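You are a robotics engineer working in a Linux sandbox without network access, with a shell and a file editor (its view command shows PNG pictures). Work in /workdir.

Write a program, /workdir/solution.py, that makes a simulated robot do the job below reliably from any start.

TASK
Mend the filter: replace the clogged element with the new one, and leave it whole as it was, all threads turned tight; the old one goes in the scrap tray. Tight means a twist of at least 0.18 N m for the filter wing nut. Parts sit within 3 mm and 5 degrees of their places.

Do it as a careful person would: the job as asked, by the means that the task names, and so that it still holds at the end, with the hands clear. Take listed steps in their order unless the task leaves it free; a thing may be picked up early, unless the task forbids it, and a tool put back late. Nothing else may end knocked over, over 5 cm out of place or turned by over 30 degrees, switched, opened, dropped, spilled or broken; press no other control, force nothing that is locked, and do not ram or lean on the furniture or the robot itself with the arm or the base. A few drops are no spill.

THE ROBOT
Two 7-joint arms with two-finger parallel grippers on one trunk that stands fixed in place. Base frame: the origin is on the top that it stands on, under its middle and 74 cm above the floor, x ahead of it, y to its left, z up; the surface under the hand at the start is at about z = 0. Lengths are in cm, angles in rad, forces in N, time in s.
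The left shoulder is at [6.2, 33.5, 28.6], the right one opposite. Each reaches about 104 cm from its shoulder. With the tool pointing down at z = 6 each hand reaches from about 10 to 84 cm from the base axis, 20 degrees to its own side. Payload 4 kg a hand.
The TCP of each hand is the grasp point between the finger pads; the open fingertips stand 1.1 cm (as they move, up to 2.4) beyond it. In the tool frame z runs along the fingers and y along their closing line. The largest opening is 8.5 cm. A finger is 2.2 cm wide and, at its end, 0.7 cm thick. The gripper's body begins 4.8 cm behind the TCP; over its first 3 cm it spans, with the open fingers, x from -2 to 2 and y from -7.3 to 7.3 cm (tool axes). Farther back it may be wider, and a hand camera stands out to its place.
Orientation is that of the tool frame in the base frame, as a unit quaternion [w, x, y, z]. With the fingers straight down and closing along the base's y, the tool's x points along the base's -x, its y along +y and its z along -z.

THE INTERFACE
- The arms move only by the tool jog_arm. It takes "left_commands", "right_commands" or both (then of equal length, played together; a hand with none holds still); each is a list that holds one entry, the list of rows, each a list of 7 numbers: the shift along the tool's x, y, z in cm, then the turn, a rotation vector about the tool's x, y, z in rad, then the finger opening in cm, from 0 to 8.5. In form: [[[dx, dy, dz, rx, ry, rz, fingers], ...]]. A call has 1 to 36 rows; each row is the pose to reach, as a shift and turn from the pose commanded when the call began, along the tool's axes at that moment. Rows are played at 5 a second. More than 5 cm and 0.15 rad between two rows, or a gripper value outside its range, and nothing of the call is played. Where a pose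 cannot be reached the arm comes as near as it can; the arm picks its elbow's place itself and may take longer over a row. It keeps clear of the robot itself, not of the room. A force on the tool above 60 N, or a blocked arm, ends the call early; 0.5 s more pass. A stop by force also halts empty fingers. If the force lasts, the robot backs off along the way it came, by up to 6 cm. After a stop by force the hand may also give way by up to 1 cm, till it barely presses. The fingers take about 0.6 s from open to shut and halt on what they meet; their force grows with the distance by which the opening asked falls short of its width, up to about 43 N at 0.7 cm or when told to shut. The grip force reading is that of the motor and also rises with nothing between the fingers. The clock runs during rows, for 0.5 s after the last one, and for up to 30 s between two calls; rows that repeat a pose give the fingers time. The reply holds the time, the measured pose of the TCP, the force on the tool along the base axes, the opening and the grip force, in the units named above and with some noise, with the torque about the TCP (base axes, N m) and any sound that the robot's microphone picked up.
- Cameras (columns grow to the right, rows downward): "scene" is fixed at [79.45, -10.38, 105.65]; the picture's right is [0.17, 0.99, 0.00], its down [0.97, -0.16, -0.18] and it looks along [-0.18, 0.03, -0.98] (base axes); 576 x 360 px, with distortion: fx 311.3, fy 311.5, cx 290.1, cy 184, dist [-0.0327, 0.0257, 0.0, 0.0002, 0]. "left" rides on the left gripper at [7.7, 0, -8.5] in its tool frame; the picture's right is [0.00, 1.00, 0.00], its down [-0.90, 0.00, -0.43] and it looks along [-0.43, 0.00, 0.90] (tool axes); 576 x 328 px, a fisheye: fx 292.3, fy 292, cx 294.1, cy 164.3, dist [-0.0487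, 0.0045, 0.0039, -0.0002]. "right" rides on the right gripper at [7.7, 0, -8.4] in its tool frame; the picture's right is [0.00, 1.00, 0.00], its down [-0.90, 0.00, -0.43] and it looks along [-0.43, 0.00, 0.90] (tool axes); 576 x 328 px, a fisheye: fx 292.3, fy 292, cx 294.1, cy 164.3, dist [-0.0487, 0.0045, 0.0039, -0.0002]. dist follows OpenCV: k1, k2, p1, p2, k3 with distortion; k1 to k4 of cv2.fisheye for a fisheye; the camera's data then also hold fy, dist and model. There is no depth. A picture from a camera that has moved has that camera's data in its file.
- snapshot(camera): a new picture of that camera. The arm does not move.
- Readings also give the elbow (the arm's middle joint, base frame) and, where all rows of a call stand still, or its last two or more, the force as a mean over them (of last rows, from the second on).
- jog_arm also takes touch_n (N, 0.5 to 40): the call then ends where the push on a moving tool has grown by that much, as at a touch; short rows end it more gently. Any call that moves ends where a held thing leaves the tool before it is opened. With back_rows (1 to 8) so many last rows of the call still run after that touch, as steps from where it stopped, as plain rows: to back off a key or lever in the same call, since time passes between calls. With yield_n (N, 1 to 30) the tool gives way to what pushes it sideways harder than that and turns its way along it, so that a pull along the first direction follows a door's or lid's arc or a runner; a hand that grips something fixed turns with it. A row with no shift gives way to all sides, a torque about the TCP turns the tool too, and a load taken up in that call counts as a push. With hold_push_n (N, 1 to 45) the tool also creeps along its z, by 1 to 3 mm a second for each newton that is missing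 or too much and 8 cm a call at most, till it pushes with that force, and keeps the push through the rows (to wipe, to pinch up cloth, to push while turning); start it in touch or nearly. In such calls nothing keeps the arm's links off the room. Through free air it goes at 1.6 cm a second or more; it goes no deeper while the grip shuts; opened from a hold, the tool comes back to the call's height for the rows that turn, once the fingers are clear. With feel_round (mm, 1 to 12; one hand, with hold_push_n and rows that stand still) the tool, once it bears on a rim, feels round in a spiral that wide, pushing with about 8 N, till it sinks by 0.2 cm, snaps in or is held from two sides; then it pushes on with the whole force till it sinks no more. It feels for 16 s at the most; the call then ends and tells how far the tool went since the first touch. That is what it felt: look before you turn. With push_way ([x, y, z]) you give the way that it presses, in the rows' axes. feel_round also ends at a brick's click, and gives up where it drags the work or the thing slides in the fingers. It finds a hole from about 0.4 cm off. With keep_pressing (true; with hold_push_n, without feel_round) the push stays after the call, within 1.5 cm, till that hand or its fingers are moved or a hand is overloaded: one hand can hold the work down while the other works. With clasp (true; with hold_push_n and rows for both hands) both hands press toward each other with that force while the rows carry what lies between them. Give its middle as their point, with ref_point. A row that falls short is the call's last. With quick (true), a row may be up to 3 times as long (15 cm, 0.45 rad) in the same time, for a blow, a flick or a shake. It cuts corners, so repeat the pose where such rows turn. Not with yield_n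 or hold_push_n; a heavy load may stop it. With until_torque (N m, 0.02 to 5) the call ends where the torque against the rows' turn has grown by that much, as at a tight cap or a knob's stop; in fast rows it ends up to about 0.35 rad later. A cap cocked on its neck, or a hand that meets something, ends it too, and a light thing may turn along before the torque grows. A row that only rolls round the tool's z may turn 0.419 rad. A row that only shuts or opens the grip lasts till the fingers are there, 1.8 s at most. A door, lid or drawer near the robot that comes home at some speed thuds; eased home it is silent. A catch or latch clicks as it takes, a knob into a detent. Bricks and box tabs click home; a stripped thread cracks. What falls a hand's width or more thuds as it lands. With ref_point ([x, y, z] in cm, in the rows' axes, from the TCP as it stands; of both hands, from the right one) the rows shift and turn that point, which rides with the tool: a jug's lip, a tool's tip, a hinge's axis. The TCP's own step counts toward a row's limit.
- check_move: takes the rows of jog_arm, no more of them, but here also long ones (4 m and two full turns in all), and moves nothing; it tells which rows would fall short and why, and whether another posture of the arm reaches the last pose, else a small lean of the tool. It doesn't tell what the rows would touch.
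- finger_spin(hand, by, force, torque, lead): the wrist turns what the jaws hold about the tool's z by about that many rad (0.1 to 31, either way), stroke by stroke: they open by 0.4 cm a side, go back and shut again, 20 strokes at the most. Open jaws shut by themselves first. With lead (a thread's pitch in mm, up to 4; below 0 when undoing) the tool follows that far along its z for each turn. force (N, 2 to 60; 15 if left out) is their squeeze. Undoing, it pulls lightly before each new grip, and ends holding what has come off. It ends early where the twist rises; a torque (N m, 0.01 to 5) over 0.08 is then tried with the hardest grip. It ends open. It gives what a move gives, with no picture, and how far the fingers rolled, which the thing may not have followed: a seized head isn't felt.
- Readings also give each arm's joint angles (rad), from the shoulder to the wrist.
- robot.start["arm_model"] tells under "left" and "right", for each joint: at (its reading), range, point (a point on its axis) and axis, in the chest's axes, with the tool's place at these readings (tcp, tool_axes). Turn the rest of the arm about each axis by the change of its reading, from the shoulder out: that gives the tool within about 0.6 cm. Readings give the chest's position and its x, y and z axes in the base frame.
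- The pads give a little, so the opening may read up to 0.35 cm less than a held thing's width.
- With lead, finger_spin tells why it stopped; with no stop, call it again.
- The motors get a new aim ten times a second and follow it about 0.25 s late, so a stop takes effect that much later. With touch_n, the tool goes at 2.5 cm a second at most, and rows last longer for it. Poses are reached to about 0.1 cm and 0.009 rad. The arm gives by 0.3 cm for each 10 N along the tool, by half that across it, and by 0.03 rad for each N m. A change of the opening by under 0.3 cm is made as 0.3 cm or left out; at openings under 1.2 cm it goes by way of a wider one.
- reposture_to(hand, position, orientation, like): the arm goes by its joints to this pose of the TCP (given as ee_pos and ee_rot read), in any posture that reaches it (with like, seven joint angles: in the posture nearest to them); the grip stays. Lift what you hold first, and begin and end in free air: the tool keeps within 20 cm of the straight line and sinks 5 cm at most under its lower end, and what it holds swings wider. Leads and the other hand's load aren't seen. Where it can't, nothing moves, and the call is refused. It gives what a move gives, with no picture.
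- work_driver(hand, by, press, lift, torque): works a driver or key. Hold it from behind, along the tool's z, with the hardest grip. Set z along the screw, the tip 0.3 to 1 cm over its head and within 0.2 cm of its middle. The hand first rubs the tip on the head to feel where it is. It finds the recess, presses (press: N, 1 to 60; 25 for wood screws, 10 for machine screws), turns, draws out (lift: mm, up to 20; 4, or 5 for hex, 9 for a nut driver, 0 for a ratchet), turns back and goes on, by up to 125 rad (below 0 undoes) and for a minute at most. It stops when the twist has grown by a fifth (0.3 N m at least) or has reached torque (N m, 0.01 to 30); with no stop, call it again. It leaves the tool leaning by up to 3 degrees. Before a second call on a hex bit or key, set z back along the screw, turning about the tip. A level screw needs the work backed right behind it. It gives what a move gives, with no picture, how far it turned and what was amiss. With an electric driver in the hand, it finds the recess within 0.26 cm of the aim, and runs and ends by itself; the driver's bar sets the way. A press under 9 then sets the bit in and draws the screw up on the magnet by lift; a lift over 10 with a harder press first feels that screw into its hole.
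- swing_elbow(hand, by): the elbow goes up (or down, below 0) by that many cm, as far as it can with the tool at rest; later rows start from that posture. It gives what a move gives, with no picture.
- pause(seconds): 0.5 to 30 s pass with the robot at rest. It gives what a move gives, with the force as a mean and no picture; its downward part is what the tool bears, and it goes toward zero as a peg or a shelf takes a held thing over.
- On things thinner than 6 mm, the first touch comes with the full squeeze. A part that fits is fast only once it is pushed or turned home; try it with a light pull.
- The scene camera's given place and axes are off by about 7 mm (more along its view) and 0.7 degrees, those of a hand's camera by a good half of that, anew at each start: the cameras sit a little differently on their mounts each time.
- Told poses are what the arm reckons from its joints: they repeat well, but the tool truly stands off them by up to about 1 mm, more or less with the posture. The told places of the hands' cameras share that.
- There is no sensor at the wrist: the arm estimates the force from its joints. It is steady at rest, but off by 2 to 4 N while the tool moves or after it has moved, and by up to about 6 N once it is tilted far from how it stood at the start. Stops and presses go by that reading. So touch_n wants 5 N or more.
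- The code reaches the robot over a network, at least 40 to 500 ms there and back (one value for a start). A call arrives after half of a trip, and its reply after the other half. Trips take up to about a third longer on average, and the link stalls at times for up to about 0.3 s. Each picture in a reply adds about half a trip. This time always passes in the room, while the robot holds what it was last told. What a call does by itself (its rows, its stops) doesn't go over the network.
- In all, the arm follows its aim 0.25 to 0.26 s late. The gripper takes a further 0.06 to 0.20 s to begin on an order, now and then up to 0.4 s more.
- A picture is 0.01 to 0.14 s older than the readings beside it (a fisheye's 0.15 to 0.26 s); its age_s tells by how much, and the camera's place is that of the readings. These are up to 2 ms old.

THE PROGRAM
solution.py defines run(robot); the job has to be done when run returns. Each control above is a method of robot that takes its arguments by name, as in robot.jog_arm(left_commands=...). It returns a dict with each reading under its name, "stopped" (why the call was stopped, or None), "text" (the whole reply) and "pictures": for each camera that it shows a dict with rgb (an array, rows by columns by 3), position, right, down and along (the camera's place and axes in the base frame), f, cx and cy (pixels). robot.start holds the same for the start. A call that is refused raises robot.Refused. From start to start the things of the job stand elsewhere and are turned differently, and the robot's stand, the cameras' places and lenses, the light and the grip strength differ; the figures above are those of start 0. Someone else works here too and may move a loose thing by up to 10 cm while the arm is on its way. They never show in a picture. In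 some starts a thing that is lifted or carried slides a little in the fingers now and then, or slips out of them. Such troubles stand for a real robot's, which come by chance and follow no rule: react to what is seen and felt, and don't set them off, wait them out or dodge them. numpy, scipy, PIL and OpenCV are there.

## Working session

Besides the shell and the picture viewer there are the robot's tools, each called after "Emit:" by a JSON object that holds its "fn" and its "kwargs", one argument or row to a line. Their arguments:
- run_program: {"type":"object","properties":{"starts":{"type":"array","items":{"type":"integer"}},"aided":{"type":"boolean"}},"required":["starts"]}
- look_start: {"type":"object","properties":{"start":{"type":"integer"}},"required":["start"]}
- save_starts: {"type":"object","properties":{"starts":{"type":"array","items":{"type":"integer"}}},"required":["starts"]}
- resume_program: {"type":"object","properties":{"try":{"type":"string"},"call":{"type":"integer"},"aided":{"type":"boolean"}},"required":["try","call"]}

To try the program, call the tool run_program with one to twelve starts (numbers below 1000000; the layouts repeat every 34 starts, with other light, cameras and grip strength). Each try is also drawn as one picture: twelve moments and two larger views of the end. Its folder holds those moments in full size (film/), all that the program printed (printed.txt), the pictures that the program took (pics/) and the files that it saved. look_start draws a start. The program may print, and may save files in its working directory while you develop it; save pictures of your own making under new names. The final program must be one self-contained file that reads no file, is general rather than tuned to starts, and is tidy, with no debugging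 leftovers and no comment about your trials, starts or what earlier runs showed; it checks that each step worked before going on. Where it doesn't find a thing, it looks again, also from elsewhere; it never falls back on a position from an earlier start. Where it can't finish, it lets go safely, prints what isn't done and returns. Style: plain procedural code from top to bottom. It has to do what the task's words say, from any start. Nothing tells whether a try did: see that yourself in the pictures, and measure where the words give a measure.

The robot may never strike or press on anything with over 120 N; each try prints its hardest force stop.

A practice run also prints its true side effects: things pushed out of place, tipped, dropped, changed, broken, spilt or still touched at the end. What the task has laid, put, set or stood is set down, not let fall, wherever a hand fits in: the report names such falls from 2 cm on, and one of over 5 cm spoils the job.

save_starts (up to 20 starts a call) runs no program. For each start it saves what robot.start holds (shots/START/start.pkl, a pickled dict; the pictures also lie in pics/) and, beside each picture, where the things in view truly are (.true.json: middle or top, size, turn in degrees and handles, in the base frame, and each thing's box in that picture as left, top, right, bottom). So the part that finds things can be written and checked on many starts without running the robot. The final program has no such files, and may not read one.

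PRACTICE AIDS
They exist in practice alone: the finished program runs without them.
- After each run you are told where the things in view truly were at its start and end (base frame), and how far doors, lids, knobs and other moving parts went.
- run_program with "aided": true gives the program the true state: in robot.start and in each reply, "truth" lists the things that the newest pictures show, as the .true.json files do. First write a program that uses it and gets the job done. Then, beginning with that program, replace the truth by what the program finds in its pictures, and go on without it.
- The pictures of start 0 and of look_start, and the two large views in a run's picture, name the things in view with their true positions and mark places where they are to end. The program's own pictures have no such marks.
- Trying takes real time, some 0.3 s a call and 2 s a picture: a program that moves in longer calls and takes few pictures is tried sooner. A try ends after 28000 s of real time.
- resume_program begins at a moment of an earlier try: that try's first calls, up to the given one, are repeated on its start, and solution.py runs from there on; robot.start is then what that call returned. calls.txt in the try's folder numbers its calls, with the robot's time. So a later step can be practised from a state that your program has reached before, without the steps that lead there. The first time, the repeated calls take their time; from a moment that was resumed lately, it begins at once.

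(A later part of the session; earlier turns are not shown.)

```bash
cd /workdir && wc -l dev/core.py && sed -n 1,420p dev/core.py
```

```text
1152 dev/core.py
"""Replace the clogged element of the oil filter.

The wing nut, the canister and the spring come off and are set aside on the board, the old
element goes into the scrap tray, and the filter is built up again round the new element.
The left hand works on the filter; the right one fetches what is too far for it.
Lengths are in cm, angles in rad, forces in N and twists in N m.
"""
from itertools import product

import cv2
import numpy as np
from scipy.optimize import least_squares
from scipy.spatial import KDTree
from scipy.spatial.transform import Rotation as Rot


# ---------------------------------------------------------------- the things and the robot

def lathe(*profile):
    """Points on a solid of revolution, from its (radius, height) pairs."""
    return np.array([[r * np.cos(a), r * np.sin(a), z] for r, z in profile for a in np.arange(20) * np.pi / 10])


def element(pleats, caps):
    return [(caps, 1, lathe((2.68, 0), (2.68, 0.3))), (pleats, 2, lathe((2.55, 0.3), (2.55, 5.9))),
            (caps, 1, lathe((2.68, 5.9), (2.68, 6.2))), ('dark', 3, lathe((0.76, 6.3)))]


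BOARD_SIZE, BOARD_TOP = np.array([68, 30]), 1.5
TRAY_SIZE, TRAY_FLOOR, TRAY_RIM = np.array([15, 14]), 1.9, 4.3
PLATE_SIZE, PLATE_TOP = np.array([15, 12]), 2.3
PORTS_SIZE, PORTS_TOP = np.array([14.5, 2]), 5
BOWL_RADIUS, BOWL_TOP = 4.5, 6.3
SEAT, CANISTER_TOP, STUD_TOP, FILTER_TOP = 5.5, 15.5, 16.2, 17.8
LEAFLET_TOP, LEAFLET_SLANT = 27, 0.5
LEAD = 0.125 / (2 * np.pi)      # the nut's travel for each rad
FLAT = 0.35                     # a flat of the nut's hub lies at this angle to its wings
TIGHT = 0.6                     # twist aimed for: well over the 0.18 asked, as the reading is noisy

WING = np.array([[x, y, z] for y in (-0.25, 0.25)
                 for x, z in [(0.8, 0.4), (1.5, 0.65), (2.3, 1.2), (2.3, 2.3), (1.6, 2.35), (0.8, 1.3)]])

# radius, height: its size as it stands; tilts: how it can come to rest; seat: its foot on the filter.
# width, span, length: what the fingers meet as it stands, and across and along it as it lies.
# pinch: where they meet it, above its foot; depth: how far beyond the TCP that is.
# face: height and radii of the circles on its top; deck: height of a top that a dropped part may stay on.
# shape: convex pieces as (colour, tint, points); pieces of unlike tint show an edge between them.
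ELEMENT = dict(radius=2.68, height=6.2, tilts=(0, np.pi / 2), seat=SEAT, width=5.25, span=5.2, length=6.2,
               pinch=6, depth=0.3, opening=7.8, deck=6.2)
PARTS = {
    'wing nut': dict(
        radius=2.3, height=2.3, tilts=(0, np.pi / 2, 2.13), seat=16.15, width=1.7, span=4.6, length=1.7,
        pinch=0.75, depth=1.8, opening=5.6, face=(1.3, (0.85, 0.43)),
        shape=[('brass', 1, lathe((0.85, 0), (0.85, 1.3))), ('brass', 2, lathe((0.85, 1.3))),
               ('brass', 3, lathe((0.43, 1.32))), ('brass', 1, WING), ('brass', 1, WING * [-1, 1, 1])]),
    'canister': dict(
        radius=3.8, height=10, tilts=(0, np.pi / 2, 2.38), seat=SEAT, width=2.9, span=7.4, length=10,
        pinch=9.5, depth=1.6, opening=6, face=(10, (1.48, 0.44)), deck=8.4,
        shape=[('dark', 2, lathe((3.5, 0))), ('orange', 1, lathe((3.8, 0), (3.8, 7.9), (3.4, 8.4))),
               ('steel', 2, lathe((1.48, 8.4), (1.48, 10))), ('steel', 3, lathe((0.44, 10.1)))]),
    'spring': dict(
        radius=1.25, height=1.8, tilts=(0, np.pi / 2), seat=11.7, width=2.4, span=2.4, length=1.8,
        pinch=0.9, depth=1.65, opening=5, wire=0.3,
        shape=[('steel', 1 + i % 2, lathe((1.1, 0.15 + 0.5 * i))) for i in range(4)]),
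    'old element': dict(ELEMENT, face=(6.2, (2.68, 0.8)), shape=element('dark', 'dark')),
    'new element': dict(ELEMENT, face=(6.2, (2.68, 0.76)), shape=element('brass', 'steel'))}
NUT = PARTS['wing nut']
TINTS = [(0, 0, 0), (255, 0, 0), (0, 255, 0), (0, 0, 255)]

UPPER_ARM, FOREARM, WRIST = 42.1, 31.4, 31.0
FINGER_HALF_WIDTH, PALM = 1.1, 4.5
CAMERA_PLACE = np.array([0, -3.3, -11])     # from the TCP, in the hand camera's own axes
PARKING = {'left': np.array([44., 46, 35]), 'right': np.array([44., -46, 35])}
UP = np.array([0., 0, 1])

now = {}        # the newest readings
shoulder = {}   # hand: its shoulder's place
aim = {}        # hand: the commanded (position, rotation)
opening = {}    # hand: the commanded finger opening
mount = {}      # camera: correction of its told pose (shift, rotation vector)
site = {}       # 'stud': xy; 'board' and 'tray': (centre, axes); 'clutter': the covered table behind the board
where = {}      # part: its place as dict(xy, floor, heading, tilt); 'lost' if it must be searched for
blocked = []    # spots on the board where a part would not go down
failed = []     # grips that came to nothing, as (x, y, z, yaw, lean)
held = {}       # the part in the fingers and how it is held; empty if there is none


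class Trouble(Exception):
    """A step did not work."""


def wrap(angle, period=2 * np.pi):
    return (angle + period / 2) % period - period / 2


def ramp(value, low, high):
    return np.clip((value - low) / (high - low), 0, 1)


def distance(a, b):
    return np.linalg.norm(np.asarray(a)[..., :2] - np.asarray(b)[..., :2], axis=-1)


def at_height(xy, z):
    xy = np.asarray(xy, float)[..., :2]
    return np.concatenate([xy, np.broadcast_to(z, xy.shape[:-1])[..., None]], -1)


def inside(xy, centre, axes, size):
    """How far inside a rectangle the points are."""
    return (size / 2 - np.abs((xy - centre) @ axes.T)).min(-1)


def on_stud(place):
    return distance(place['xy'], site['stud']) < 0.8 and place['floor'] >= SEAT


def stud_place(part):
    return dict(xy=site['stud'], floor=PARTS[part]['seat'], heading=0, tilt=0)


def floor_at(part, xy):
    """The height of what the part would stand on at these points."""
    centre, axes = site['board']
    z = np.where(inside(xy, centre, axes, BOARD_SIZE) > 0, BOARD_TOP, 0)
    z = np.where(inside(xy, *site['tray'], TRAY_SIZE) > 0, TRAY_FLOOR, z)
    z = np.where(inside(xy, site['stud'], axes, PLATE_SIZE) > 0, PLATE_TOP, z)
    z = np.where(distance(xy, site['stud']) < BOWL_RADIUS, SEAT, z)
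    for other, place in where.items():
        if other != part and 'deck' in PARTS[other] and on_stud(place):
            z = np.where(distance(xy, site['stud']) < PARTS[other]['radius'], np.maximum(z, SEAT + PARTS[other]['deck']), z)
    return z


def attitude(place):
    """A standing nut's wings point along its heading, and so does the top of a toppled part."""
    return Rot.from_euler('ZYZ', [place['heading'], place['tilt'], np.pi / 2 * bool(place['tilt'])]).as_matrix()


def middle(part, place):
    spec = PARTS[part]
    body = np.vstack([points for _, _, points in spec['shape']]) - spec['height'] / 2 * UP
    return at_height(place['xy'], place['floor'] - (body @ attitude(place)[2]).min() + spec.get('wire', 0) / 2)


def pieces(part, place):
    turn, centre = attitude(place), middle(part, place)
    return [(colour, tint, (points - PARTS[part]['height'] / 2 * UP) @ turn.T + centre)
            for colour, tint, points in PARTS[part]['shape']]


def other_pieces(part):
    return [piece for other in where if other != part for piece in pieces(other, where[other])]


def outline(part, place):
    return np.vstack([points for _, _, points in pieces(part, place)])


def fingertip(gap):
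    """How far beyond the TCP the fingers end."""
    return 2.42 - 1.3 * (gap / 8.5) ** 3


def hand_balls(gap):
    """The hand as balls (x, y, z, radius) in the tool frame: ten for the fingers, then body and camera."""
    finger = [(gap / 2 + 0.5, 1, 1.3), (gap / 2 + 0.6, -0.5, 1.3), (gap / 2 + 1, -2, 1.5),
              (gap / 2 + 1.8, -3.6, 1.7), (5.3, -6.5, 2.3)]
    body = [(0, 0, -7.5, 2.7), (7.7, 0, -10, 3.2), (0, 0, -13, 5), (0, 0, -20, 5.5), (0, 0, -28, 6)]
    return np.array([(0, side * y, z, r) for y, z, r in finger for side in (-1, 1)] + body)


def measured(hand):
    w, x, y, z = now[hand + '_ee_rot']
    return np.array(now[hand + '_ee_pos'], float), Rot.from_quat([x, y, z, w])


# ---------------------------------------------------------------- pictures

def camera_frame(pic):
    axes = np.array([pic['right'], pic['down'], pic['along']], float).T
    return pic['position'] + axes @ pic['fix'][:3], axes @ Rot.from_rotvec(pic['fix'][3:]).as_matrix()


def project(pic, points):
    eye, axes = camera_frame(pic)
    v, k = (points - eye) @ axes, pic['dist']
    r = np.hypot(v[..., 0], v[..., 1]) + 1e-9
    if pic['model'] == 'fisheye':
        t = np.minimum(np.arctan2(r, v[..., 2]), 1.5)
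        bent = t * (1 + k[0] * t ** 2 + k[1] * t ** 4 + k[2] * t ** 6 + k[3] * t ** 8)
    else:
        t = np.minimum(r / np.maximum(v[..., 2], 1e-3), 2)
        bent = t * (1 + k[0] * t ** 2 + k[1] * t ** 4 + k[4] * t ** 6)
    return v[..., :2] * (bent / r)[..., None] * [pic['f'], pic['fy']] + [pic['cx'], pic['cy']]


def level_grid(centre, z, cells, size):
    """A square of points at height z, so many cells to each side of the centre."""
    steps = np.arange(-cells, cells + 1) * size
    return at_height(np.dstack(np.meshgrid(centre[0] + steps, centre[1] + steps, indexing='ij')), z)


def sample(pic, names, points):
    """The named layers of a picture at a grid of points."""
    pixels = project(pic, points).astype(np.float32)
    return np.dstack([cv2.remap(pic[name], pixels, None, cv2.INTER_LINEAR) for name in names])


def colour_layers(rgb):
    """How much each pixel looks like each material; ratios of channels don't mind shadows."""
    red, green, blue = (cv2.GaussianBlur(rgb.astype(np.float32), (0, 0), 0.6) + 4).transpose(2, 0, 1)
    g, b = green / red, blue / red
    wood = (abs(g - 0.85) < 0.09) & (abs(b - 0.63) < 0.12) & (red > 90) & (red < 250)
    light = 200
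    if wood.sum() > 500:
        g, b = g * 0.85 / np.median(g[wood]), b * 0.62 / np.median(b[wood])
        light = np.percentile(red[(abs(g - 0.85) < 0.15) & (b > 0.5)], 85)
    hue = (g - b) / np.maximum(1 - b, 0.05)
    table, warm = ramp(g, 1.02, 1.09), ramp(g, 0.8, 0.72)
    spots = cv2.morphologyEx(blue, cv2.MORPH_TOPHAT, np.ones((21, 21)))
    glint = ramp(spots, 25, 55) * ramp(red, 235, 250) * ramp(b, 0.7, 0.8)
    layers = dict(green=table, red=warm * ramp(hue, 0.24, 0.17),
                  orange=warm * ramp(hue, 0.14, 0.2) * ramp(hue, 0.45, 0.38),
                  steel=np.maximum(glint, ramp(b, 0.67, 0.77) * (1 - table) * ramp(red, 257, 250)),
                  brass=np.maximum(0.6 * glint, ramp(b, 0.52, 0.42) * ramp(hue, 0.43, 0.51)),
                  dark=ramp(np.maximum(red, green) / light, 0.45, 0.25), tone=np.sqrt(rgb.astype(float)))
    return {name: layer.astype(np.float32) for name, layer in layers.items()}


def blank_out(pic, points):
    cv2.fillConvexPoly(pic['clear'], cv2.convexHull(np.int32(project(pic, points))), 0)


def look(robot, camera):
    """A new picture with its colour layers; 'clear' is 0 where the fingers hide the view."""
    now.update(robot.snapshot(camera=camera))
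    pic = dict(now['pictures'][camera], fix=mount[camera])
    pic.update(colour_layers(pic['rgb']), clear=np.ones(pic['rgb'].shape[:2], np.float32))
    if camera != 'scene':
        tcp, turn = measured(camera)
        pic['position'] = tcp + CAMERA_PLACE @ [pic['right'], pic['down'], pic['along']]
        for *centre, radius in hand_balls(now[camera + '_finger_gap'])[:10]:
            blank_out(pic, tcp + turn.apply(centre + radius * lathe((1, 0), (0.7, 0.7), (0.7, -0.7))))
    return pic


def edge_field(image, noise):
    """Edge directions as vectors of twice their angle, evened out for contrast."""
    image = cv2.GaussianBlur(image, (0, 0), 1)
    dx, dy = (cv2.Sobel(image, cv2.CV_32F, *order, scale=1 / 8) for order in ((0, 1), (1, 0)))
    xx, yy, xy = (dx * dx).sum(2), (dy * dy).sum(2), (dx * dy).sum(2)
    return np.dstack([xx - yy, 2 * xy]) / (2 * cv2.GaussianBlur(xx + yy, (0, 0), 3) + noise)[..., None]


def face_centre(pic, part, xy, foot, slack):
    """The exact centre of the circles on top of a standing part, or None if they are not near xy."""
    height, radii = PARTS[part]['face']
    size = 0.04
    half = int((max(radii) + 0.2) / size)
    grid = level_grid(xy, foot + height, half + int(slack / size) + 1, size)
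    x, y, _ = level_grid((0, 0), 0, half, size).transpose(2, 0, 1)
    rings = sum(np.exp(-0.5 * ((np.hypot(x, y) - r) / size) ** 2) / np.sqrt(r) for r in radii)
    angle = 2 * np.arctan2(y, x)
    kernel = np.float32(np.dstack([rings * np.cos(angle), rings * np.sin(angle)]) / rings.sum())
    score = cv2.matchTemplate(edge_field(sample(pic, ['tone'], grid), 0.02), kernel, cv2.TM_CCORR)
    i, j = np.unravel_index(score.argmax(), score.shape)
    if score[i, j] < 0.28 or min(i, j) == 0 or max(i, j) == len(score) - 1:
        return None
    between = [(a - c) / (2 * (a - 2 * b + c) - 1e-9) for a, b, c in (score[i - 1:i + 2, j], score[i, j - 1:j + 2])]
    return grid[i + half, j + half] + size * np.array([*between, 0])


def match(pic, part, place, headings, slack, cells):
    """Shift and turn a sketch of the part, so many cells across, till its colours and edges fit best."""
    spec = PARTS[part]
    size = np.hypot(2 * spec['radius'], spec['height']) / cells
    centre, eye = middle(part, place), camera_frame(pic)[0]
    names = sorted({colour for colour, _, _ in spec['shape']})
    half = int(cells * min(1.5, 0.6 * np.linalg.norm(centre - eye) / abs(eye[2] - centre[2]) + 0.15))
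    grid = level_grid(centre, centre[2], half + slack, size)
    clear = sample(pic, ['clear'], grid)
    colours, edges = sample(pic, names, grid) * clear, edge_field(sample(pic, ['tone'], grid), 0.04) * clear
    fits = []
    for heading in headings:
        trial = dict(place, heading=heading)
        axis = attitude(trial)[:, 2]
        toward_eye = axis * np.sign((eye - centre) @ axis)
        paint, sketch = np.zeros((2, 2 * half + 1, 2 * half + 1, 3), np.uint8)
        for colour, tint, points in sorted(pieces(part, trial), key=lambda piece: piece[2].mean(0) @ toward_eye):
            flat = eye + (points - eye) * (centre[2] - eye[2]) / (points - eye)[:, 2:] - centre
            hull = cv2.convexHull(np.int32(np.round(16 * (flat[:, 1::-1] / size + half))))
            for image, ink in ((paint, TINTS[1 + names.index(colour)]), (sketch, TINTS[tint])):
                if 'wire' in spec:
                    cv2.polylines(image, [hull], True, ink, round(spec['wire'] / size), cv2.LINE_8, 4)
                else:
                    cv2.fillConvexPoly(image, hull, ink, cv2.LINE_8, 4)
        paint = np.float32(paint[..., :len(names)] / 255)
        away = cv2.distanceTransform(np.uint8(paint.sum(2) == 0), cv2.DIST_L2, 3)
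        around = np.float32((away > cells / 30) & (away < cells / 6))[..., None]
        contrast = (paint - 1.6 * around * paint.sum((0, 1)) / around.sum()) / paint.sum()
        lines = edge_field(np.float32(sketch), 1)
        by_edges = cv2.matchTemplate(edges, lines / (lines ** 2).sum(), cv2.TM_CCORR)
        score = (by_edges + cv2.matchTemplate(colours, contrast, cv2.TM_CCORR)) / 2
        i, j = np.unravel_index(score.argmax(), score.shape)
        fits.append(dict(trial, xy=grid[i + half, j + half, :2], score=score[i, j], edges=by_edges[i, j]))
    return max(fits, key=lambda fit: fit['score'])


def fit_part(pic, part, xy, floor, tilt=0, slack=16):
    """The best place near xy for the part, with that tilt on a floor of that height."""
    turns = 16 if tilt else 8 if part == 'wing nut' else 1
    place = match(pic, part, dict(xy=xy, floor=floor, heading=0, tilt=tilt), np.arange(turns) * np.pi / 8, slack, 40)
    for step in (0.13, 0.04):
        place = match(pic, part, place, place['heading'] + step * np.array([0, -1, 1, -2, 2][:turns]), 6, 56)
    return place


def without_decoys(pic, part):
    """The picture with the known things blanked out that share a colour with the part."""
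    pic = dict(pic, clear=pic['clear'].copy())
    own = {colour for colour, _, _ in PARTS[part]['shape']}
    others = other_pieces(part)
    for side in (-1, 1):
        port = at_height(site['stud'] + side * 5.8 * site['board'][1][0], 4)
        others.append(('brass', 1, port + lathe((1.5, -1), (1.5, 1))))
    for colour, _, points in others:
        if colour in own:
            blank_out(pic, points)
    return pic


def blobs(pic, part, grid, allowed):
    """Where the part's colours stand out in the grid, the likeliest first."""
    names = sorted({colour for colour, _, _ in PARTS[part]['shape']})
    names = [name for name in names if name != 'dark'] or names
    seen = (sample(pic, names, grid) * sample(pic, ['clear'], grid)).sum(2)
    near, far = cv2.GaussianBlur(seen, (0, 0), 3.5), cv2.GaussianBlur(seen, (0, 0), 8)
    rise = np.where(allowed, (near - far) / (far + 0.15), 0)
    found = []
    while len(found) < 12 and rise.max() > 0.1:
        found.append(grid[np.unravel_index(rise.argmax(), rise.shape)][:2])
        rise[distance(grid, found[-1]) < 1.2 * PARTS[part]['radius']] = 0
    return found


def behind_board(xy):
    """How far the points are beyond the board's back edge, where the leaflet stands."""
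    centre, axes = site['board']
    return (xy - centre) @ axes[1] - BOARD_SIZE[1] / 2


def settle(pic, part, xy, tilt):
    """The part's place near xy on the floor that is there; the circles on its top confirm a standing one."""
    place = fit_part(pic, part, xy, float(floor_at(part, xy)), tilt)
    if floor_at(part, place['xy']) != place['floor']:
        place = fit_part(pic, part, place['xy'], float(floor_at(part, place['xy'])), tilt)
    if 'face' in PARTS[part] and not tilt:
        centre = face_centre(pic, part, place['xy'], place['floor'], 0.6)
        if centre is not None:
            place.update(xy=centre[:2], score=1.25 * place['score'])
    return place


def spot(pic, part, around, reach, misses=()):
    """The best place for a loose part within reach of a point; places where it was missed count for less."""
    pic, size = without_decoys(pic, part), PARTS[part]['radius'] / 5
    xy = level_grid(around, 0, int(reach / size) + 15, size)[..., :2]
    allowed = (distance(xy, around) < reach) & (inside(xy, *site['board'], BOARD_SIZE) > -25)
    allowed &= site['clutter'].query(xy)[0] > 1
    grid = at_height(xy, floor_at(part, xy) + PARTS[part]['height'] / 2)
    places = [settle(pic, part, *guess) for guess in product(blobs(pic, part, grid, allowed), PARTS[part]['tilts'])]
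    for place in places:
        place['score'] -= 0.06 * sum(distance(place['xy'], miss) < 2 for miss in misses)
    return max(places, key=lambda place: place['score'], default=dict(score=0))


def fit_rectangle(pics, colour, sign, z, size, around, reach):
    """The rectangle with the colour inside (sign 1) or round it (sign -1): centre, axes and score."""
    cell, band = 0.5, 3
    half = int((np.hypot(*size) / 2 + band) / cell)
    grid = level_grid(around, z, half + int(reach / cell), cell)
    seen, count = np.zeros((2, *grid.shape[:2]))
    for pic in pics:
        layer, clear = sample(pic, [colour, 'clear'], grid).transpose(2, 0, 1)
        seen, count = seen + layer * clear, count + clear
    seen = np.float32(seen / np.maximum(count, 0.5))
    offsets = level_grid((0, 0), 0, half, cell)[..., :2]
    fits = []
    for angle in np.arange(0, np.pi, 0.025):
        axes = np.array([[np.cos(angle), np.sin(angle)], [-np.sin(angle), np.cos(angle)]])
        depth = inside(offsets, 0, axes, size)
        kernel = np.float32(sign * np.clip(depth / cell, -1, 1) * (abs(depth) < band))
        score = cv2.matchTemplate(seen, kernel / kernel[kernel > 0].sum(), cv2.TM_CCORR)
        i, j = np.unravel_index(score.argmax(), score.shape)
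        fits.append((grid[i + half, j + half, :2], axes, score[i, j]))
    return max(fits, key=lambda fit: fit[2])


# ---------------------------------------------------------------- planning

def pose(yaw, lean):
    """The tool's rotation: pointing down, then leaning so that its camera comes on top."""
    return Rot.from_euler('ZY', [yaw, np.pi + lean])


def easy_yaw(hand, xy):
    """The yaw that leaves the wrist in the middle of its range."""
    return np.arctan2(xy[1] - shoulder[hand][1], xy[0] - shoulder[hand][0]) + np.pi


def within_reach(hand, tcp, yaw, lean):
    """The nearest TCP at the same height that the arm reaches with some room to spare."""
    wrist = tcp - WRIST * pose(yaw, lean).apply(UP) - shoulder[hand]
    out = np.hypot(*wrist[:2])
    near, far = np.sqrt(np.clip(np.square([27, 71.5]) - wrist[2] ** 2, 20 ** 2, 69.5 ** 2))
    return tcp + at_height(wrist * (np.clip(out, near, far) / out - 1), 0)


def strain(hand, tcp, yaw, lean):
```

```bash
cd /workdir && sed -n 420,800p dev/core.py
```

```text
def strain(hand, tcp, yaw, lean):
    """How near the wrist's joints come to their limits, and the upper arm to the leaflet; over 1 is too near."""
    if distance(within_reach(hand, tcp, yaw, lean), tcp) > 0.01:
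        return np.inf
    x, y, z = pose(yaw, lean).as_matrix().T
    wrist = tcp - WRIST * z - shoulder[hand]
    span = np.linalg.norm(wrist)
    side = np.cross(UP, wrist) / np.hypot(*wrist[:2])
    drop = np.arccos((FOREARM ** 2 + span ** 2 - UPPER_ARM ** 2) / (2 * FOREARM * span))
    forearm = Rot.from_rotvec(side * drop).apply(wrist / span)
    swivel = np.arctan2(z @ side, z @ np.cross(side, forearm))
    spin = np.arctan2(forearm @ y, forearm @ x)
    bend = np.arccos(forearm @ z)
    elbow_rise = max(wrist[2] - FOREARM * forearm[2], 1)
    most_spin = 2.7 if hand == 'left' and spin < 0 else 2.3     # more lowers the elbow, which only the left side has room for
    return max(abs(swivel) / 2, abs(spin) / most_spin, bend / 1.9, 0.25 / bend, 11 / elbow_rise)


def eased(hand, tcp, yaw, lean):
    """A pose at the same height that the arm takes with ease: drawn in, and leaning less if need be."""
    for share in np.linspace(1, 0, 6):
        goal = within_reach(hand, tcp, yaw, share * lean), yaw, share * lean
        if strain(hand, *goal) < 1:
            break
    return goal


def clearance(part, tcp, yaw, lean, gap):
    """The least distance between the hand at this pose and everything but the part."""
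    balls = hand_balls(gap)
    points = tcp + pose(yaw, lean).apply(balls[:, :3])
    xy, z, stud, axes = points[:, :2], points[:, 2], site['stud'], site['board'][1]
    blocks = [(distance(xy, stud) - 0.5, STUD_TOP), (distance(xy, stud) - BOWL_RADIUS, BOWL_TOP),
              (-inside(xy, stud, axes, PORTS_SIZE), PORTS_TOP), (-inside(xy, stud, axes, PLATE_SIZE), PLATE_TOP),
              (abs(inside(xy, *site['tray'], TRAY_SIZE) - 0.3) - 0.3, TRAY_RIM),
              (0.9 * site['clutter'].query(xy - np.outer(z * LEAFLET_SLANT, axes[1]))[0] - 0.7, LEAFLET_TOP),
              (np.where(np.arange(len(z)) < 10, np.inf, 0), BOARD_TOP)]
    for _, _, hull in other_pieces(part):
        blocks.append((distance(xy, hull.mean(0)) - distance(hull, hull.mean(0)).max(), hull[:, 2].max()))
    return min((np.hypot(np.maximum(beside, 0), np.maximum(z - top, 0)) - balls[:, 3]).min() for beside, top in blocks)


def ways_to_grip(part, place, easy):
    """Each as (place, yaw, lean, width, the lean to set it down with, its tilt then, how awkward it is).

    A toppled part is righted by changing the lean; where there is no room for that, it is only laid elsewhere.
    """
    spec, tilt, heading = PARTS[part], place['tilt'], place['heading']
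    if not tilt:
        yaws = [(easy + 0.4 * i, 0) for i in range(-6, 7)]
        if part == 'wing nut':
            yaws = [(heading + flip + off, abs(off) - FLAT) for flip in (0, np.pi) for off in (-FLAT, -0.8, 0.8)]
        leans = [0] if on_stud(place) else [0, 0.15, 0.3, 0.45, 0.6, -0.3]
        return [(place, yaw, lean, spec['width'], lean, 0, abs(lean) + off) for yaw, off in yaws for lean in leans]
    ways = [(place, heading + side * np.pi / 2, 0, spec['length'], 0, tilt, tilt + 0.1) for side in (-1, 1)]
    ends = [place] if part in ('wing nut', 'canister') else [place, dict(place, heading=heading + np.pi)]
    leans = [0] if part == 'wing nut' else [0, -0.4, -0.7, 0.4, 0.8]
    for end, way, lean, rest in product(ends, (1, -1), leans, spec['tilts']):
        down = np.clip(lean + way * (tilt - rest), -0.75, 1.15)
        remains = tilt - way * (down - lean)
        if rest <= tilt and remains < rest + 0.45:
            ways.append((end, end['heading'] + np.pi * (way > 0), lean, spec['span'], down, rest, remains + abs(lean) / 9))
    return ways


def grip_point(part, place, yaw, lean, width):
    """The TCP that keeps the fingertips off the floor and the palm off the part; None if none does."""
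    spec, turn = PARTS[part], pose(yaw, lean)
    above_middle = 0.1 * spec['height'] if place['tilt'] else spec['pinch'] - spec['height'] / 2
    pinch = middle(part, place) + above_middle * attitude(place)[:, 2]
    lowest = place['floor'] + (-0.1 if place['tilt'] else 0.1) + FINGER_HALF_WIDTH * abs(np.sin(lean))
    x, _, z = turn.inv().apply(outline(part, place) - pinch).T
    for_palm = -z[abs(x) < 2.5].min(initial=0) - PALM
    depth = max(0.3 if place['tilt'] else spec['depth'], fingertip(width) + (lowest - pinch[2]) / np.cos(lean), for_palm)
    return pinch - depth * turn.apply(UP) if width < 8 and for_palm < 1 else None


def hold_from(part, plan):
    """The plan, and with it where the part's middle and its and the fingers' outer points will be in the tool frame."""
    back = pose(plan['yaw'], plan['lean']).inv()
    tips = [[side * FINGER_HALF_WIDTH, 0, fingertip(plan['width'])] for side in (-1, 1)]
    return dict(plan, part=part, exact=False, middle=back.apply(middle(part, plan['place']) - plan['tcp']),
                points=np.vstack([back.apply(outline(part, plan['place']) - plan['tcp']), tips]))


def landing(hold, xy, floor, yaw):
    """The TCP at which a held part stands at xy on that floor."""
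    turn = pose(yaw, hold['down'])
    return at_height(xy - turn.apply(hold['middle'])[:2], floor - turn.apply(hold['points'])[:, 2].min())


def free_spot(hold):
    """A roomy spot on the board for a held part, best in the left hand's reach, and a yaw to set it down with."""
    part, hand, (centre, axes) = hold['part'], hold['hand'], site['board']
    spots = centre + np.array([(along, back) for along in range(-29, 30) for back in range(-9, 10)]) @ axes
    room = [-inside(spots, site['stud'], axes, PLATE_SIZE), -inside(spots, *site['tray'], TRAY_SIZE) - 1]
    room += [distance(spots, where[other]['xy']) - PARTS[other]['radius'] for other in where if other != part]
    room = np.min(room + [distance(spots, xy) - 3 for xy in blocked], 0) - PARTS[part]['radius']
    merit = np.minimum(room, 6) - 0.03 * distance(spots, site['stud']) + 0.02 * behind_board(spots)
    merit += 0.7 * (distance(spots, shoulder['right']) > 64)    # leaves room where both hands reach
    merit += 10 * (abs(distance(spots, shoulder['left']) - 48) < 17)
    turns = np.array([0, 0.8, -0.8, 1, -1, 1.2, -1.2, 1.45, -1.45, 1.7, -1.7])
    if hold['rest'] and np.cos(hold['yaw'] - hold['place']['heading']) > 0.5:
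        turns = turns[::-1]     # turns it towards the way that it can be stood up from
    for xy in [spots[i] for i in np.argsort(-merit) if room[i] > 1]:
        for yaw in easy_yaw(hand, xy) + turns:
            goal = landing(hold, xy, BOARD_TOP, yaw), yaw, hold['down']
            if strain(hand, *goal) < 0.97 and clearance(part, *goal, hold['gap']) > 0.5:
                return xy, yaw
    return None


def plan_grip(part, place):
    """The best grip: with room round the hand, the wrist at ease, and upright and left-handed if it can be."""
    level = 5 + (STUD_TOP if on_stud(place) else outline(part, place)[:, 2].max())
    plans = []
    for hand in ['left'] if on_stud(place) else PARKING:
        easy = easy_yaw(hand, place['xy'])
        for end, yaw, lean, width, down, rest, awkward in ways_to_grip(part, place, easy):
            yaw, gap = easy + wrap(yaw - easy), min(8.5, width + 2) if place['tilt'] else PARTS[part]['opening']
            tcp = grip_point(part, end, yaw, lean, width)
            if tcp is None:
                continue
            effort = max(strain(hand, tcp, yaw, lean), strain(hand, at_height(tcp, level), yaw, lean))
            room = 1 if on_stud(place) else clearance(part, tcp, yaw, lean, gap)
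            if effort < 1 and room > -1.5:
                cost = effort + 0.1 * abs(yaw - easy) + 3 * awkward + 0.7 * (hand == 'right')
                cost += max(-1, -room, -4 * room)
                cost += 2 * sum(np.all(abs(np.r_[tcp, yaw, lean] - other) < [1, 1, 1, 0.3, 0.1]) for other in failed)
                plans.append(dict(cost=cost, hand=hand, place=end, tcp=tcp, level=level, yaw=yaw, lean=lean,
                                  gap=gap, width=width, down=down, rest=rest))
    holds = (hold_from(part, plan) for plan in sorted(plans, key=lambda plan: plan['cost']))
    return next((hold for hold in holds if not place['tilt'] or free_spot(hold)), None)


# ---------------------------------------------------------------- moving

def stance(hand):
    """The commanded position, yaw and lean; like the wrist, the yaw counts on past a half turn."""
    position, turn = aim[hand]
    across = turn.apply([0, 1, 0])
    rough = easy_yaw(hand, position) + now[hand + '_joint angles'][6] * (1 if hand == 'right' else -1)
    yaw = rough + wrap(np.arctan2(-across[0], across[1]) - rough)
    return position, yaw, (pose(yaw, 0).inv() * turn).as_rotvec()[1]


def check_hold():
    """Notice a part that has left the fingers; near the stud it may have dropped onto it."""
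    if held and now[held['hand'] + '_finger_gap'] < held['width'] - 0.7:
        part, tcp = held['part'], measured(held['hand'])[0]
        opening[held['hand']] = held['gap']
        where[part] = stud_place(part)
        if distance(tcp, site['stud']) > 7:
            where[part].update(xy=tcp[:2], lost=True)
        held.clear()
        raise Trouble(f'the {part} slipped out of the fingers')


def play(robot, hand, rows, **limits):
    """Play rows of shifts and turns; True if one of the limits, such as touch_n, stopped them."""
    rows = np.c_[rows, np.full(len(rows), opening[hand])]
    now.update(robot.jog_arm(**{hand + '_commands': [rows.tolist()]}, **limits))
    position, turn = aim[hand]
    position, turn = position + turn.apply(rows[-1, :3]), turn * Rot.from_rotvec(rows[-1, 3:6])
    shift, twist = measured(hand)[0] - position, (turn.inv() * measured(hand)[1]).as_rotvec()
    astray = bool(now['stopped']) or np.linalg.norm(shift) > 0.8 or np.linalg.norm(twist) > 0.08
    share = 1 if astray or 'hold_push_n' in limits else 0 if limits else 0.3
    aim[hand] = position + share * shift, turn * Rot.from_rotvec(share * twist)
    check_hold()
    if astray and not limits:
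        raise Trouble(f'the {hand} hand did not get where it was sent')
    return astray


def shares(count):
    """Fractions of a way in so many rows, and a row of rest at its end."""
    return np.minimum(np.arange(1, count + 2) / count, 1)


def move(robot, hand, goal, yaw=None, lean=None, step=2, **limits):
    """Go straight to a pose, by that step a row; True if one of the limits stopped the hand."""
    start, *angles = stance(hand)
    turn = np.zeros(2) if yaw is None else np.subtract([yaw, lean], angles)
    count = int(max(np.linalg.norm(goal - start) / step, np.linalg.norm(turn) / 0.11)) + 1
    way = [(start + (goal - start) * u, pose(*(angles + turn * u))) for u in shares(count)]
    for stretch in np.array_split(np.arange(len(way)), 1 + len(way) // 26):
        position, back = aim[hand][0], aim[hand][1].inv()
        rows = [[*back.apply(way[i][0] - position), *(back * way[i][1]).as_rotvec()] for i in stretch]
        if play(robot, hand, rows, **limits):
            return True
    return False


def fingers(robot, hand, gap):
    opening[hand] = gap
    now.update(robot.jog_arm(**{hand + '_commands': [[[0, 0, 0, 0, 0, 0, gap]] * 2]}))
    if now['stopped']:
        aim[hand] = measured(hand)
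    return now[hand + '_finger_gap']


def rise(robot, hand, z, **limits):
    """Go up to that height, as straight as the arm can; True if one of the limits stopped the hand."""
    tcp, yaw, lean = stance(hand)
    return z > tcp[2] + 0.2 and move(robot, hand, *eased(hand, at_height(tcp, z), yaw, lean), step=1.5, **limits)


def safe_level(hand, new_lean=0):
    """The TCP's height at which the hand, and what it holds, pass over the filter at any lean on the way."""
    balls, leans = hand_balls(8.5), (stance(hand)[2], 0, new_lean)
    if hand == held.get('hand'):
        balls = np.vstack([balls, np.c_[held['points'], np.full(len(held['points']), 0.3)]])
    return FILTER_TOP + 1 - min((pose(0, lean).apply(balls[:, :3])[:, 2] - balls[:, 3]).min()
                                for lean in np.linspace(min(leans), max(leans), 7))


def travel(robot, hand, goal, yaw, lean):
    """Go to a pose in free air: up, across without much lean, and down, unless it is close by."""
    start, yaw_before, lean_before = stance(hand)
    if distance(start, goal) > 1.5 or abs(yaw - yaw_before) + abs(lean - lean_before) > 0.3:
        level = max(start[2], goal[2], safe_level(hand, lean))
        rise(robot, hand, level)
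        for xy, *angles in ((start, yaw_before, lean_before), (goal, yaw, lean)):
            if abs(angles[1]) > 0.35:
                move(robot, hand, *eased(hand, at_height(xy, level), angles[0], 0))
        move(robot, hand, *eased(hand, at_height(goal, level), yaw, lean))
    move(robot, hand, goal, yaw, lean)


def descend(robot, hand, tcp, beyond=0):
    """Go down to tcp, or that far beyond it, by touch; tells how far above it the hand stopped."""
    height = measured(hand)[0][2] - tcp[2]
    for _ in range(6):
        if height > 1.5:
            touched = move(robot, hand, tcp + 1.2 * UP, step=0.5, touch_n=8)
        else:
            touched = move(robot, hand, tcp - beyond * UP, step=0.12, touch_n=6)
        before, height = height, measured(hand)[0][2] - tcp[2]
        if height < 0.2 or (touched and before - height < 0.15):
            break
    return height


def park(robot, hand):
    """Take the hand out to its side, and bring the arm into its usual posture."""
    goal = PARKING[hand]
    if distance(aim[hand][0], goal) < 2:
        return
    yaw = easy_yaw(hand, goal)
    try:
        travel(robot, hand, goal, yaw, 0)
    except Trouble:
        rise(robot, hand, goal[2], touch_n=15)
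    if distance(aim[hand][0], goal) > 2 or np.abs(now[hand + '_joint angles'])[[2, 4]].max() > 0.8:
        usual = [(yaw - np.pi) * (1 if hand == 'right' else -1), 0.2, 0, 1.5, 0, 1.45, 0]
        now.update(robot.reposture_to(hand=hand, position=goal.tolist(), like=usual,
                                      orientation=np.roll(pose(yaw, 0).as_quat(), 1).tolist()))
        aim[hand] = measured(hand)


def make_way_for(robot, hand):
    park(robot, 'right' if hand == 'left' else 'left')


def look_down(robot, xy, z=26):
    """A picture from above xy, by the left hand unless the right one is much nearer."""
    hand = 'left' if distance(xy, shoulder['left']) < max(68, distance(xy, shoulder['right'])) else 'right'
    make_way_for(robot, hand)
    yaw, opening[hand] = easy_yaw(hand, xy), 8.5
    travel(robot, hand, within_reach(hand, at_height(xy, z), yaw, 0.3), yaw, 0.3)
    return look(robot, hand)


# ---------------------------------------------------------------- finding things

def lay_out(pics):
    """Note roughly where the filter, the board and the tray are; False unless the pictures show all three."""
    grid = level_grid((50, 0), SEAT + 5, 70, 0.75)
    fits = [fit_part(pic, 'canister', xy, SEAT) for pic in pics for xy in blobs(pic, 'canister', grid, True)]
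    canister = max(fits, key=lambda fit: fit['score'], default=dict(score=0))
    if canister['score'] < 0.36:
        return False
    centre, axes, board_score = fit_rectangle(pics, 'green', -1, BOARD_TOP, BOARD_SIZE, canister['xy'], 8)
    *tray, tray_score = fit_rectangle(pics, 'red', 1, 3, TRAY_SIZE, centre, 35)
    axes = axes * np.sign((tray[0] - canister['xy']) @ axes[1])
    site.update(stud=canister['xy'], board=(centre, axes), tray=tuple(tray))
    return board_score > 0.35 and tray_score > 0.45


def note_clutter(pic):
    """Note where the picture shows no bare table behind the board; the leaflet stands there."""
    grid = level_grid(site['board'][0], 0, 70, 1)
    covered = cv2.medianBlur(sample(pic, ['green'], grid), 3) < 0.5
    site['clutter'] = KDTree(grid[covered & (behind_board(grid[..., :2]) > 3), :2])


def calibrate(robot, hand):
    """Look at the nut's hub from several sides; this corrects the hand's camera and gives the stud's place."""
    make_way_for(robot, hand)
    opening[hand], easy, sightings = NUT['opening'], easy_yaw(hand, site['stud']), []
    travel(robot, hand, within_reach(hand, at_height(site['stud'], 30), easy, 0), easy, 0)
    top = CANISTER_TOP + NUT['face'][0]
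    hub = at_height(fit_part(look(robot, hand), 'canister', site['stud'], SEAT)['xy'], top)

    def errors(guess):
        pixels = [project(dict(pic, fix=guess[:6]), guess[6:]) - pixel for pic, pixel in sightings]
        return np.r_[np.ravel(pixels) / 0.4, guess[:3] / 0.25, guess[3:6] / 0.005, (guess[8] - top) / 0.03]

    for z, turn in ((27, 0), (27, 1.5), (21, 1.5), (21, 0), (21, -1.5), (27, -1.5)):
        move(robot, hand, at_height(hub, z), easy + turn, 0)
        pic = look(robot, hand)
        centre = face_centre(pic, 'wing nut', hub, CANISTER_TOP, 1.8)
        if centre is not None:
            sightings.append((pic, project(pic, centre)))
            fit = least_squares(errors, np.r_[mount[hand], hub], loss='soft_l1')
            mount[hand], hub = fit.x[:6], fit.x[6:]
    if not sightings or (np.hypot(*fit.fun[:-7].reshape(-1, 2).T) < 5).sum() < 5:
        mount[hand] = np.zeros(6)
        raise Trouble(f'the {hand} camera did not get a steady view of the wing nut')
    return hub[:2]


def search(robot, part, misses=()):
    """Look for a lost part: round its last place, then all over the board, then from the scene camera."""
    last, (centre, axes) = where[part]['xy'], site['board']
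    views = [centre + np.array([along, back]) @ axes for along in range(-36, 37, 12) for back in (-16, -2, 12)]
    for xy in [last] + sorted(views, key=lambda view: distance(view, last)):
        place = spot(look_down(robot, xy), part, xy, 16, misses)
        if place['score'] > 0.3:
            return place
    for hand in PARKING:
        park(robot, hand)
    place = spot(look(robot, 'scene'), part, centre, 60, misses)
    if place['score'] < 0.3:
        raise Trouble(f'the {part} is nowhere to be seen')
    return place


def refresh(robot):
    """See from the scene camera whether somebody has moved one of the big loose parts."""
    pic = look(robot, 'scene')
    for part in ('canister', 'new element'):
        if part != held.get('part') and not on_stud(where[part]):
            place = spot(pic, part, where[part]['xy'], 13)
            if place['score'] > 0.4 and distance(place['xy'], where[part]['xy']) > 2.5:
                where[part] = place


def find_tray(robot):
    """Note where the tray is now."""
    last, pics = site['tray'][0], []
    for xy in (last, (last + site['stud']) / 2):
        pics.append(look_down(robot, xy))
        *tray, score = fit_rectangle(pics, 'red', 1, 3, TRAY_SIZE, last, 13)
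        if score > 0.4:
            site['tray'] = tuple(tray)
            return
    raise Trouble('the scrap tray is not to be seen')


def hover(robot, plan, level, lean):
    """Bring the open hand over the part that it is to grip."""
    hand = plan['hand']
    make_way_for(robot, hand)
    opening[hand] = plan['gap']
    travel(robot, hand, *eased(hand, at_height(plan['tcp'], level), plan['yaw'], lean))


def close_look(robot, part, place):
    """The part's exact place, from just above where it is thought to be; None if it isn't there."""
    plan = plan_grip(part, place)
    if plan is None:
        return None
    level = max(plan['level'], place['floor'] + PARTS[part]['height'] + 5, (FILTER_TOP + 4) * (plan['lean'] < 0))
    hover(robot, plan, level, max(plan['lean'], 0))
    pic = look(robot, plan['hand'])
    if on_stud(place):
        return dict(place, heading=fit_part(pic, part, place['xy'], place['floor'], slack=6)['heading'])
    seen = spot(pic, part, place['xy'], PARTS[part]['radius'] + 2)
    return seen if seen['score'] > 0.28 else None
```

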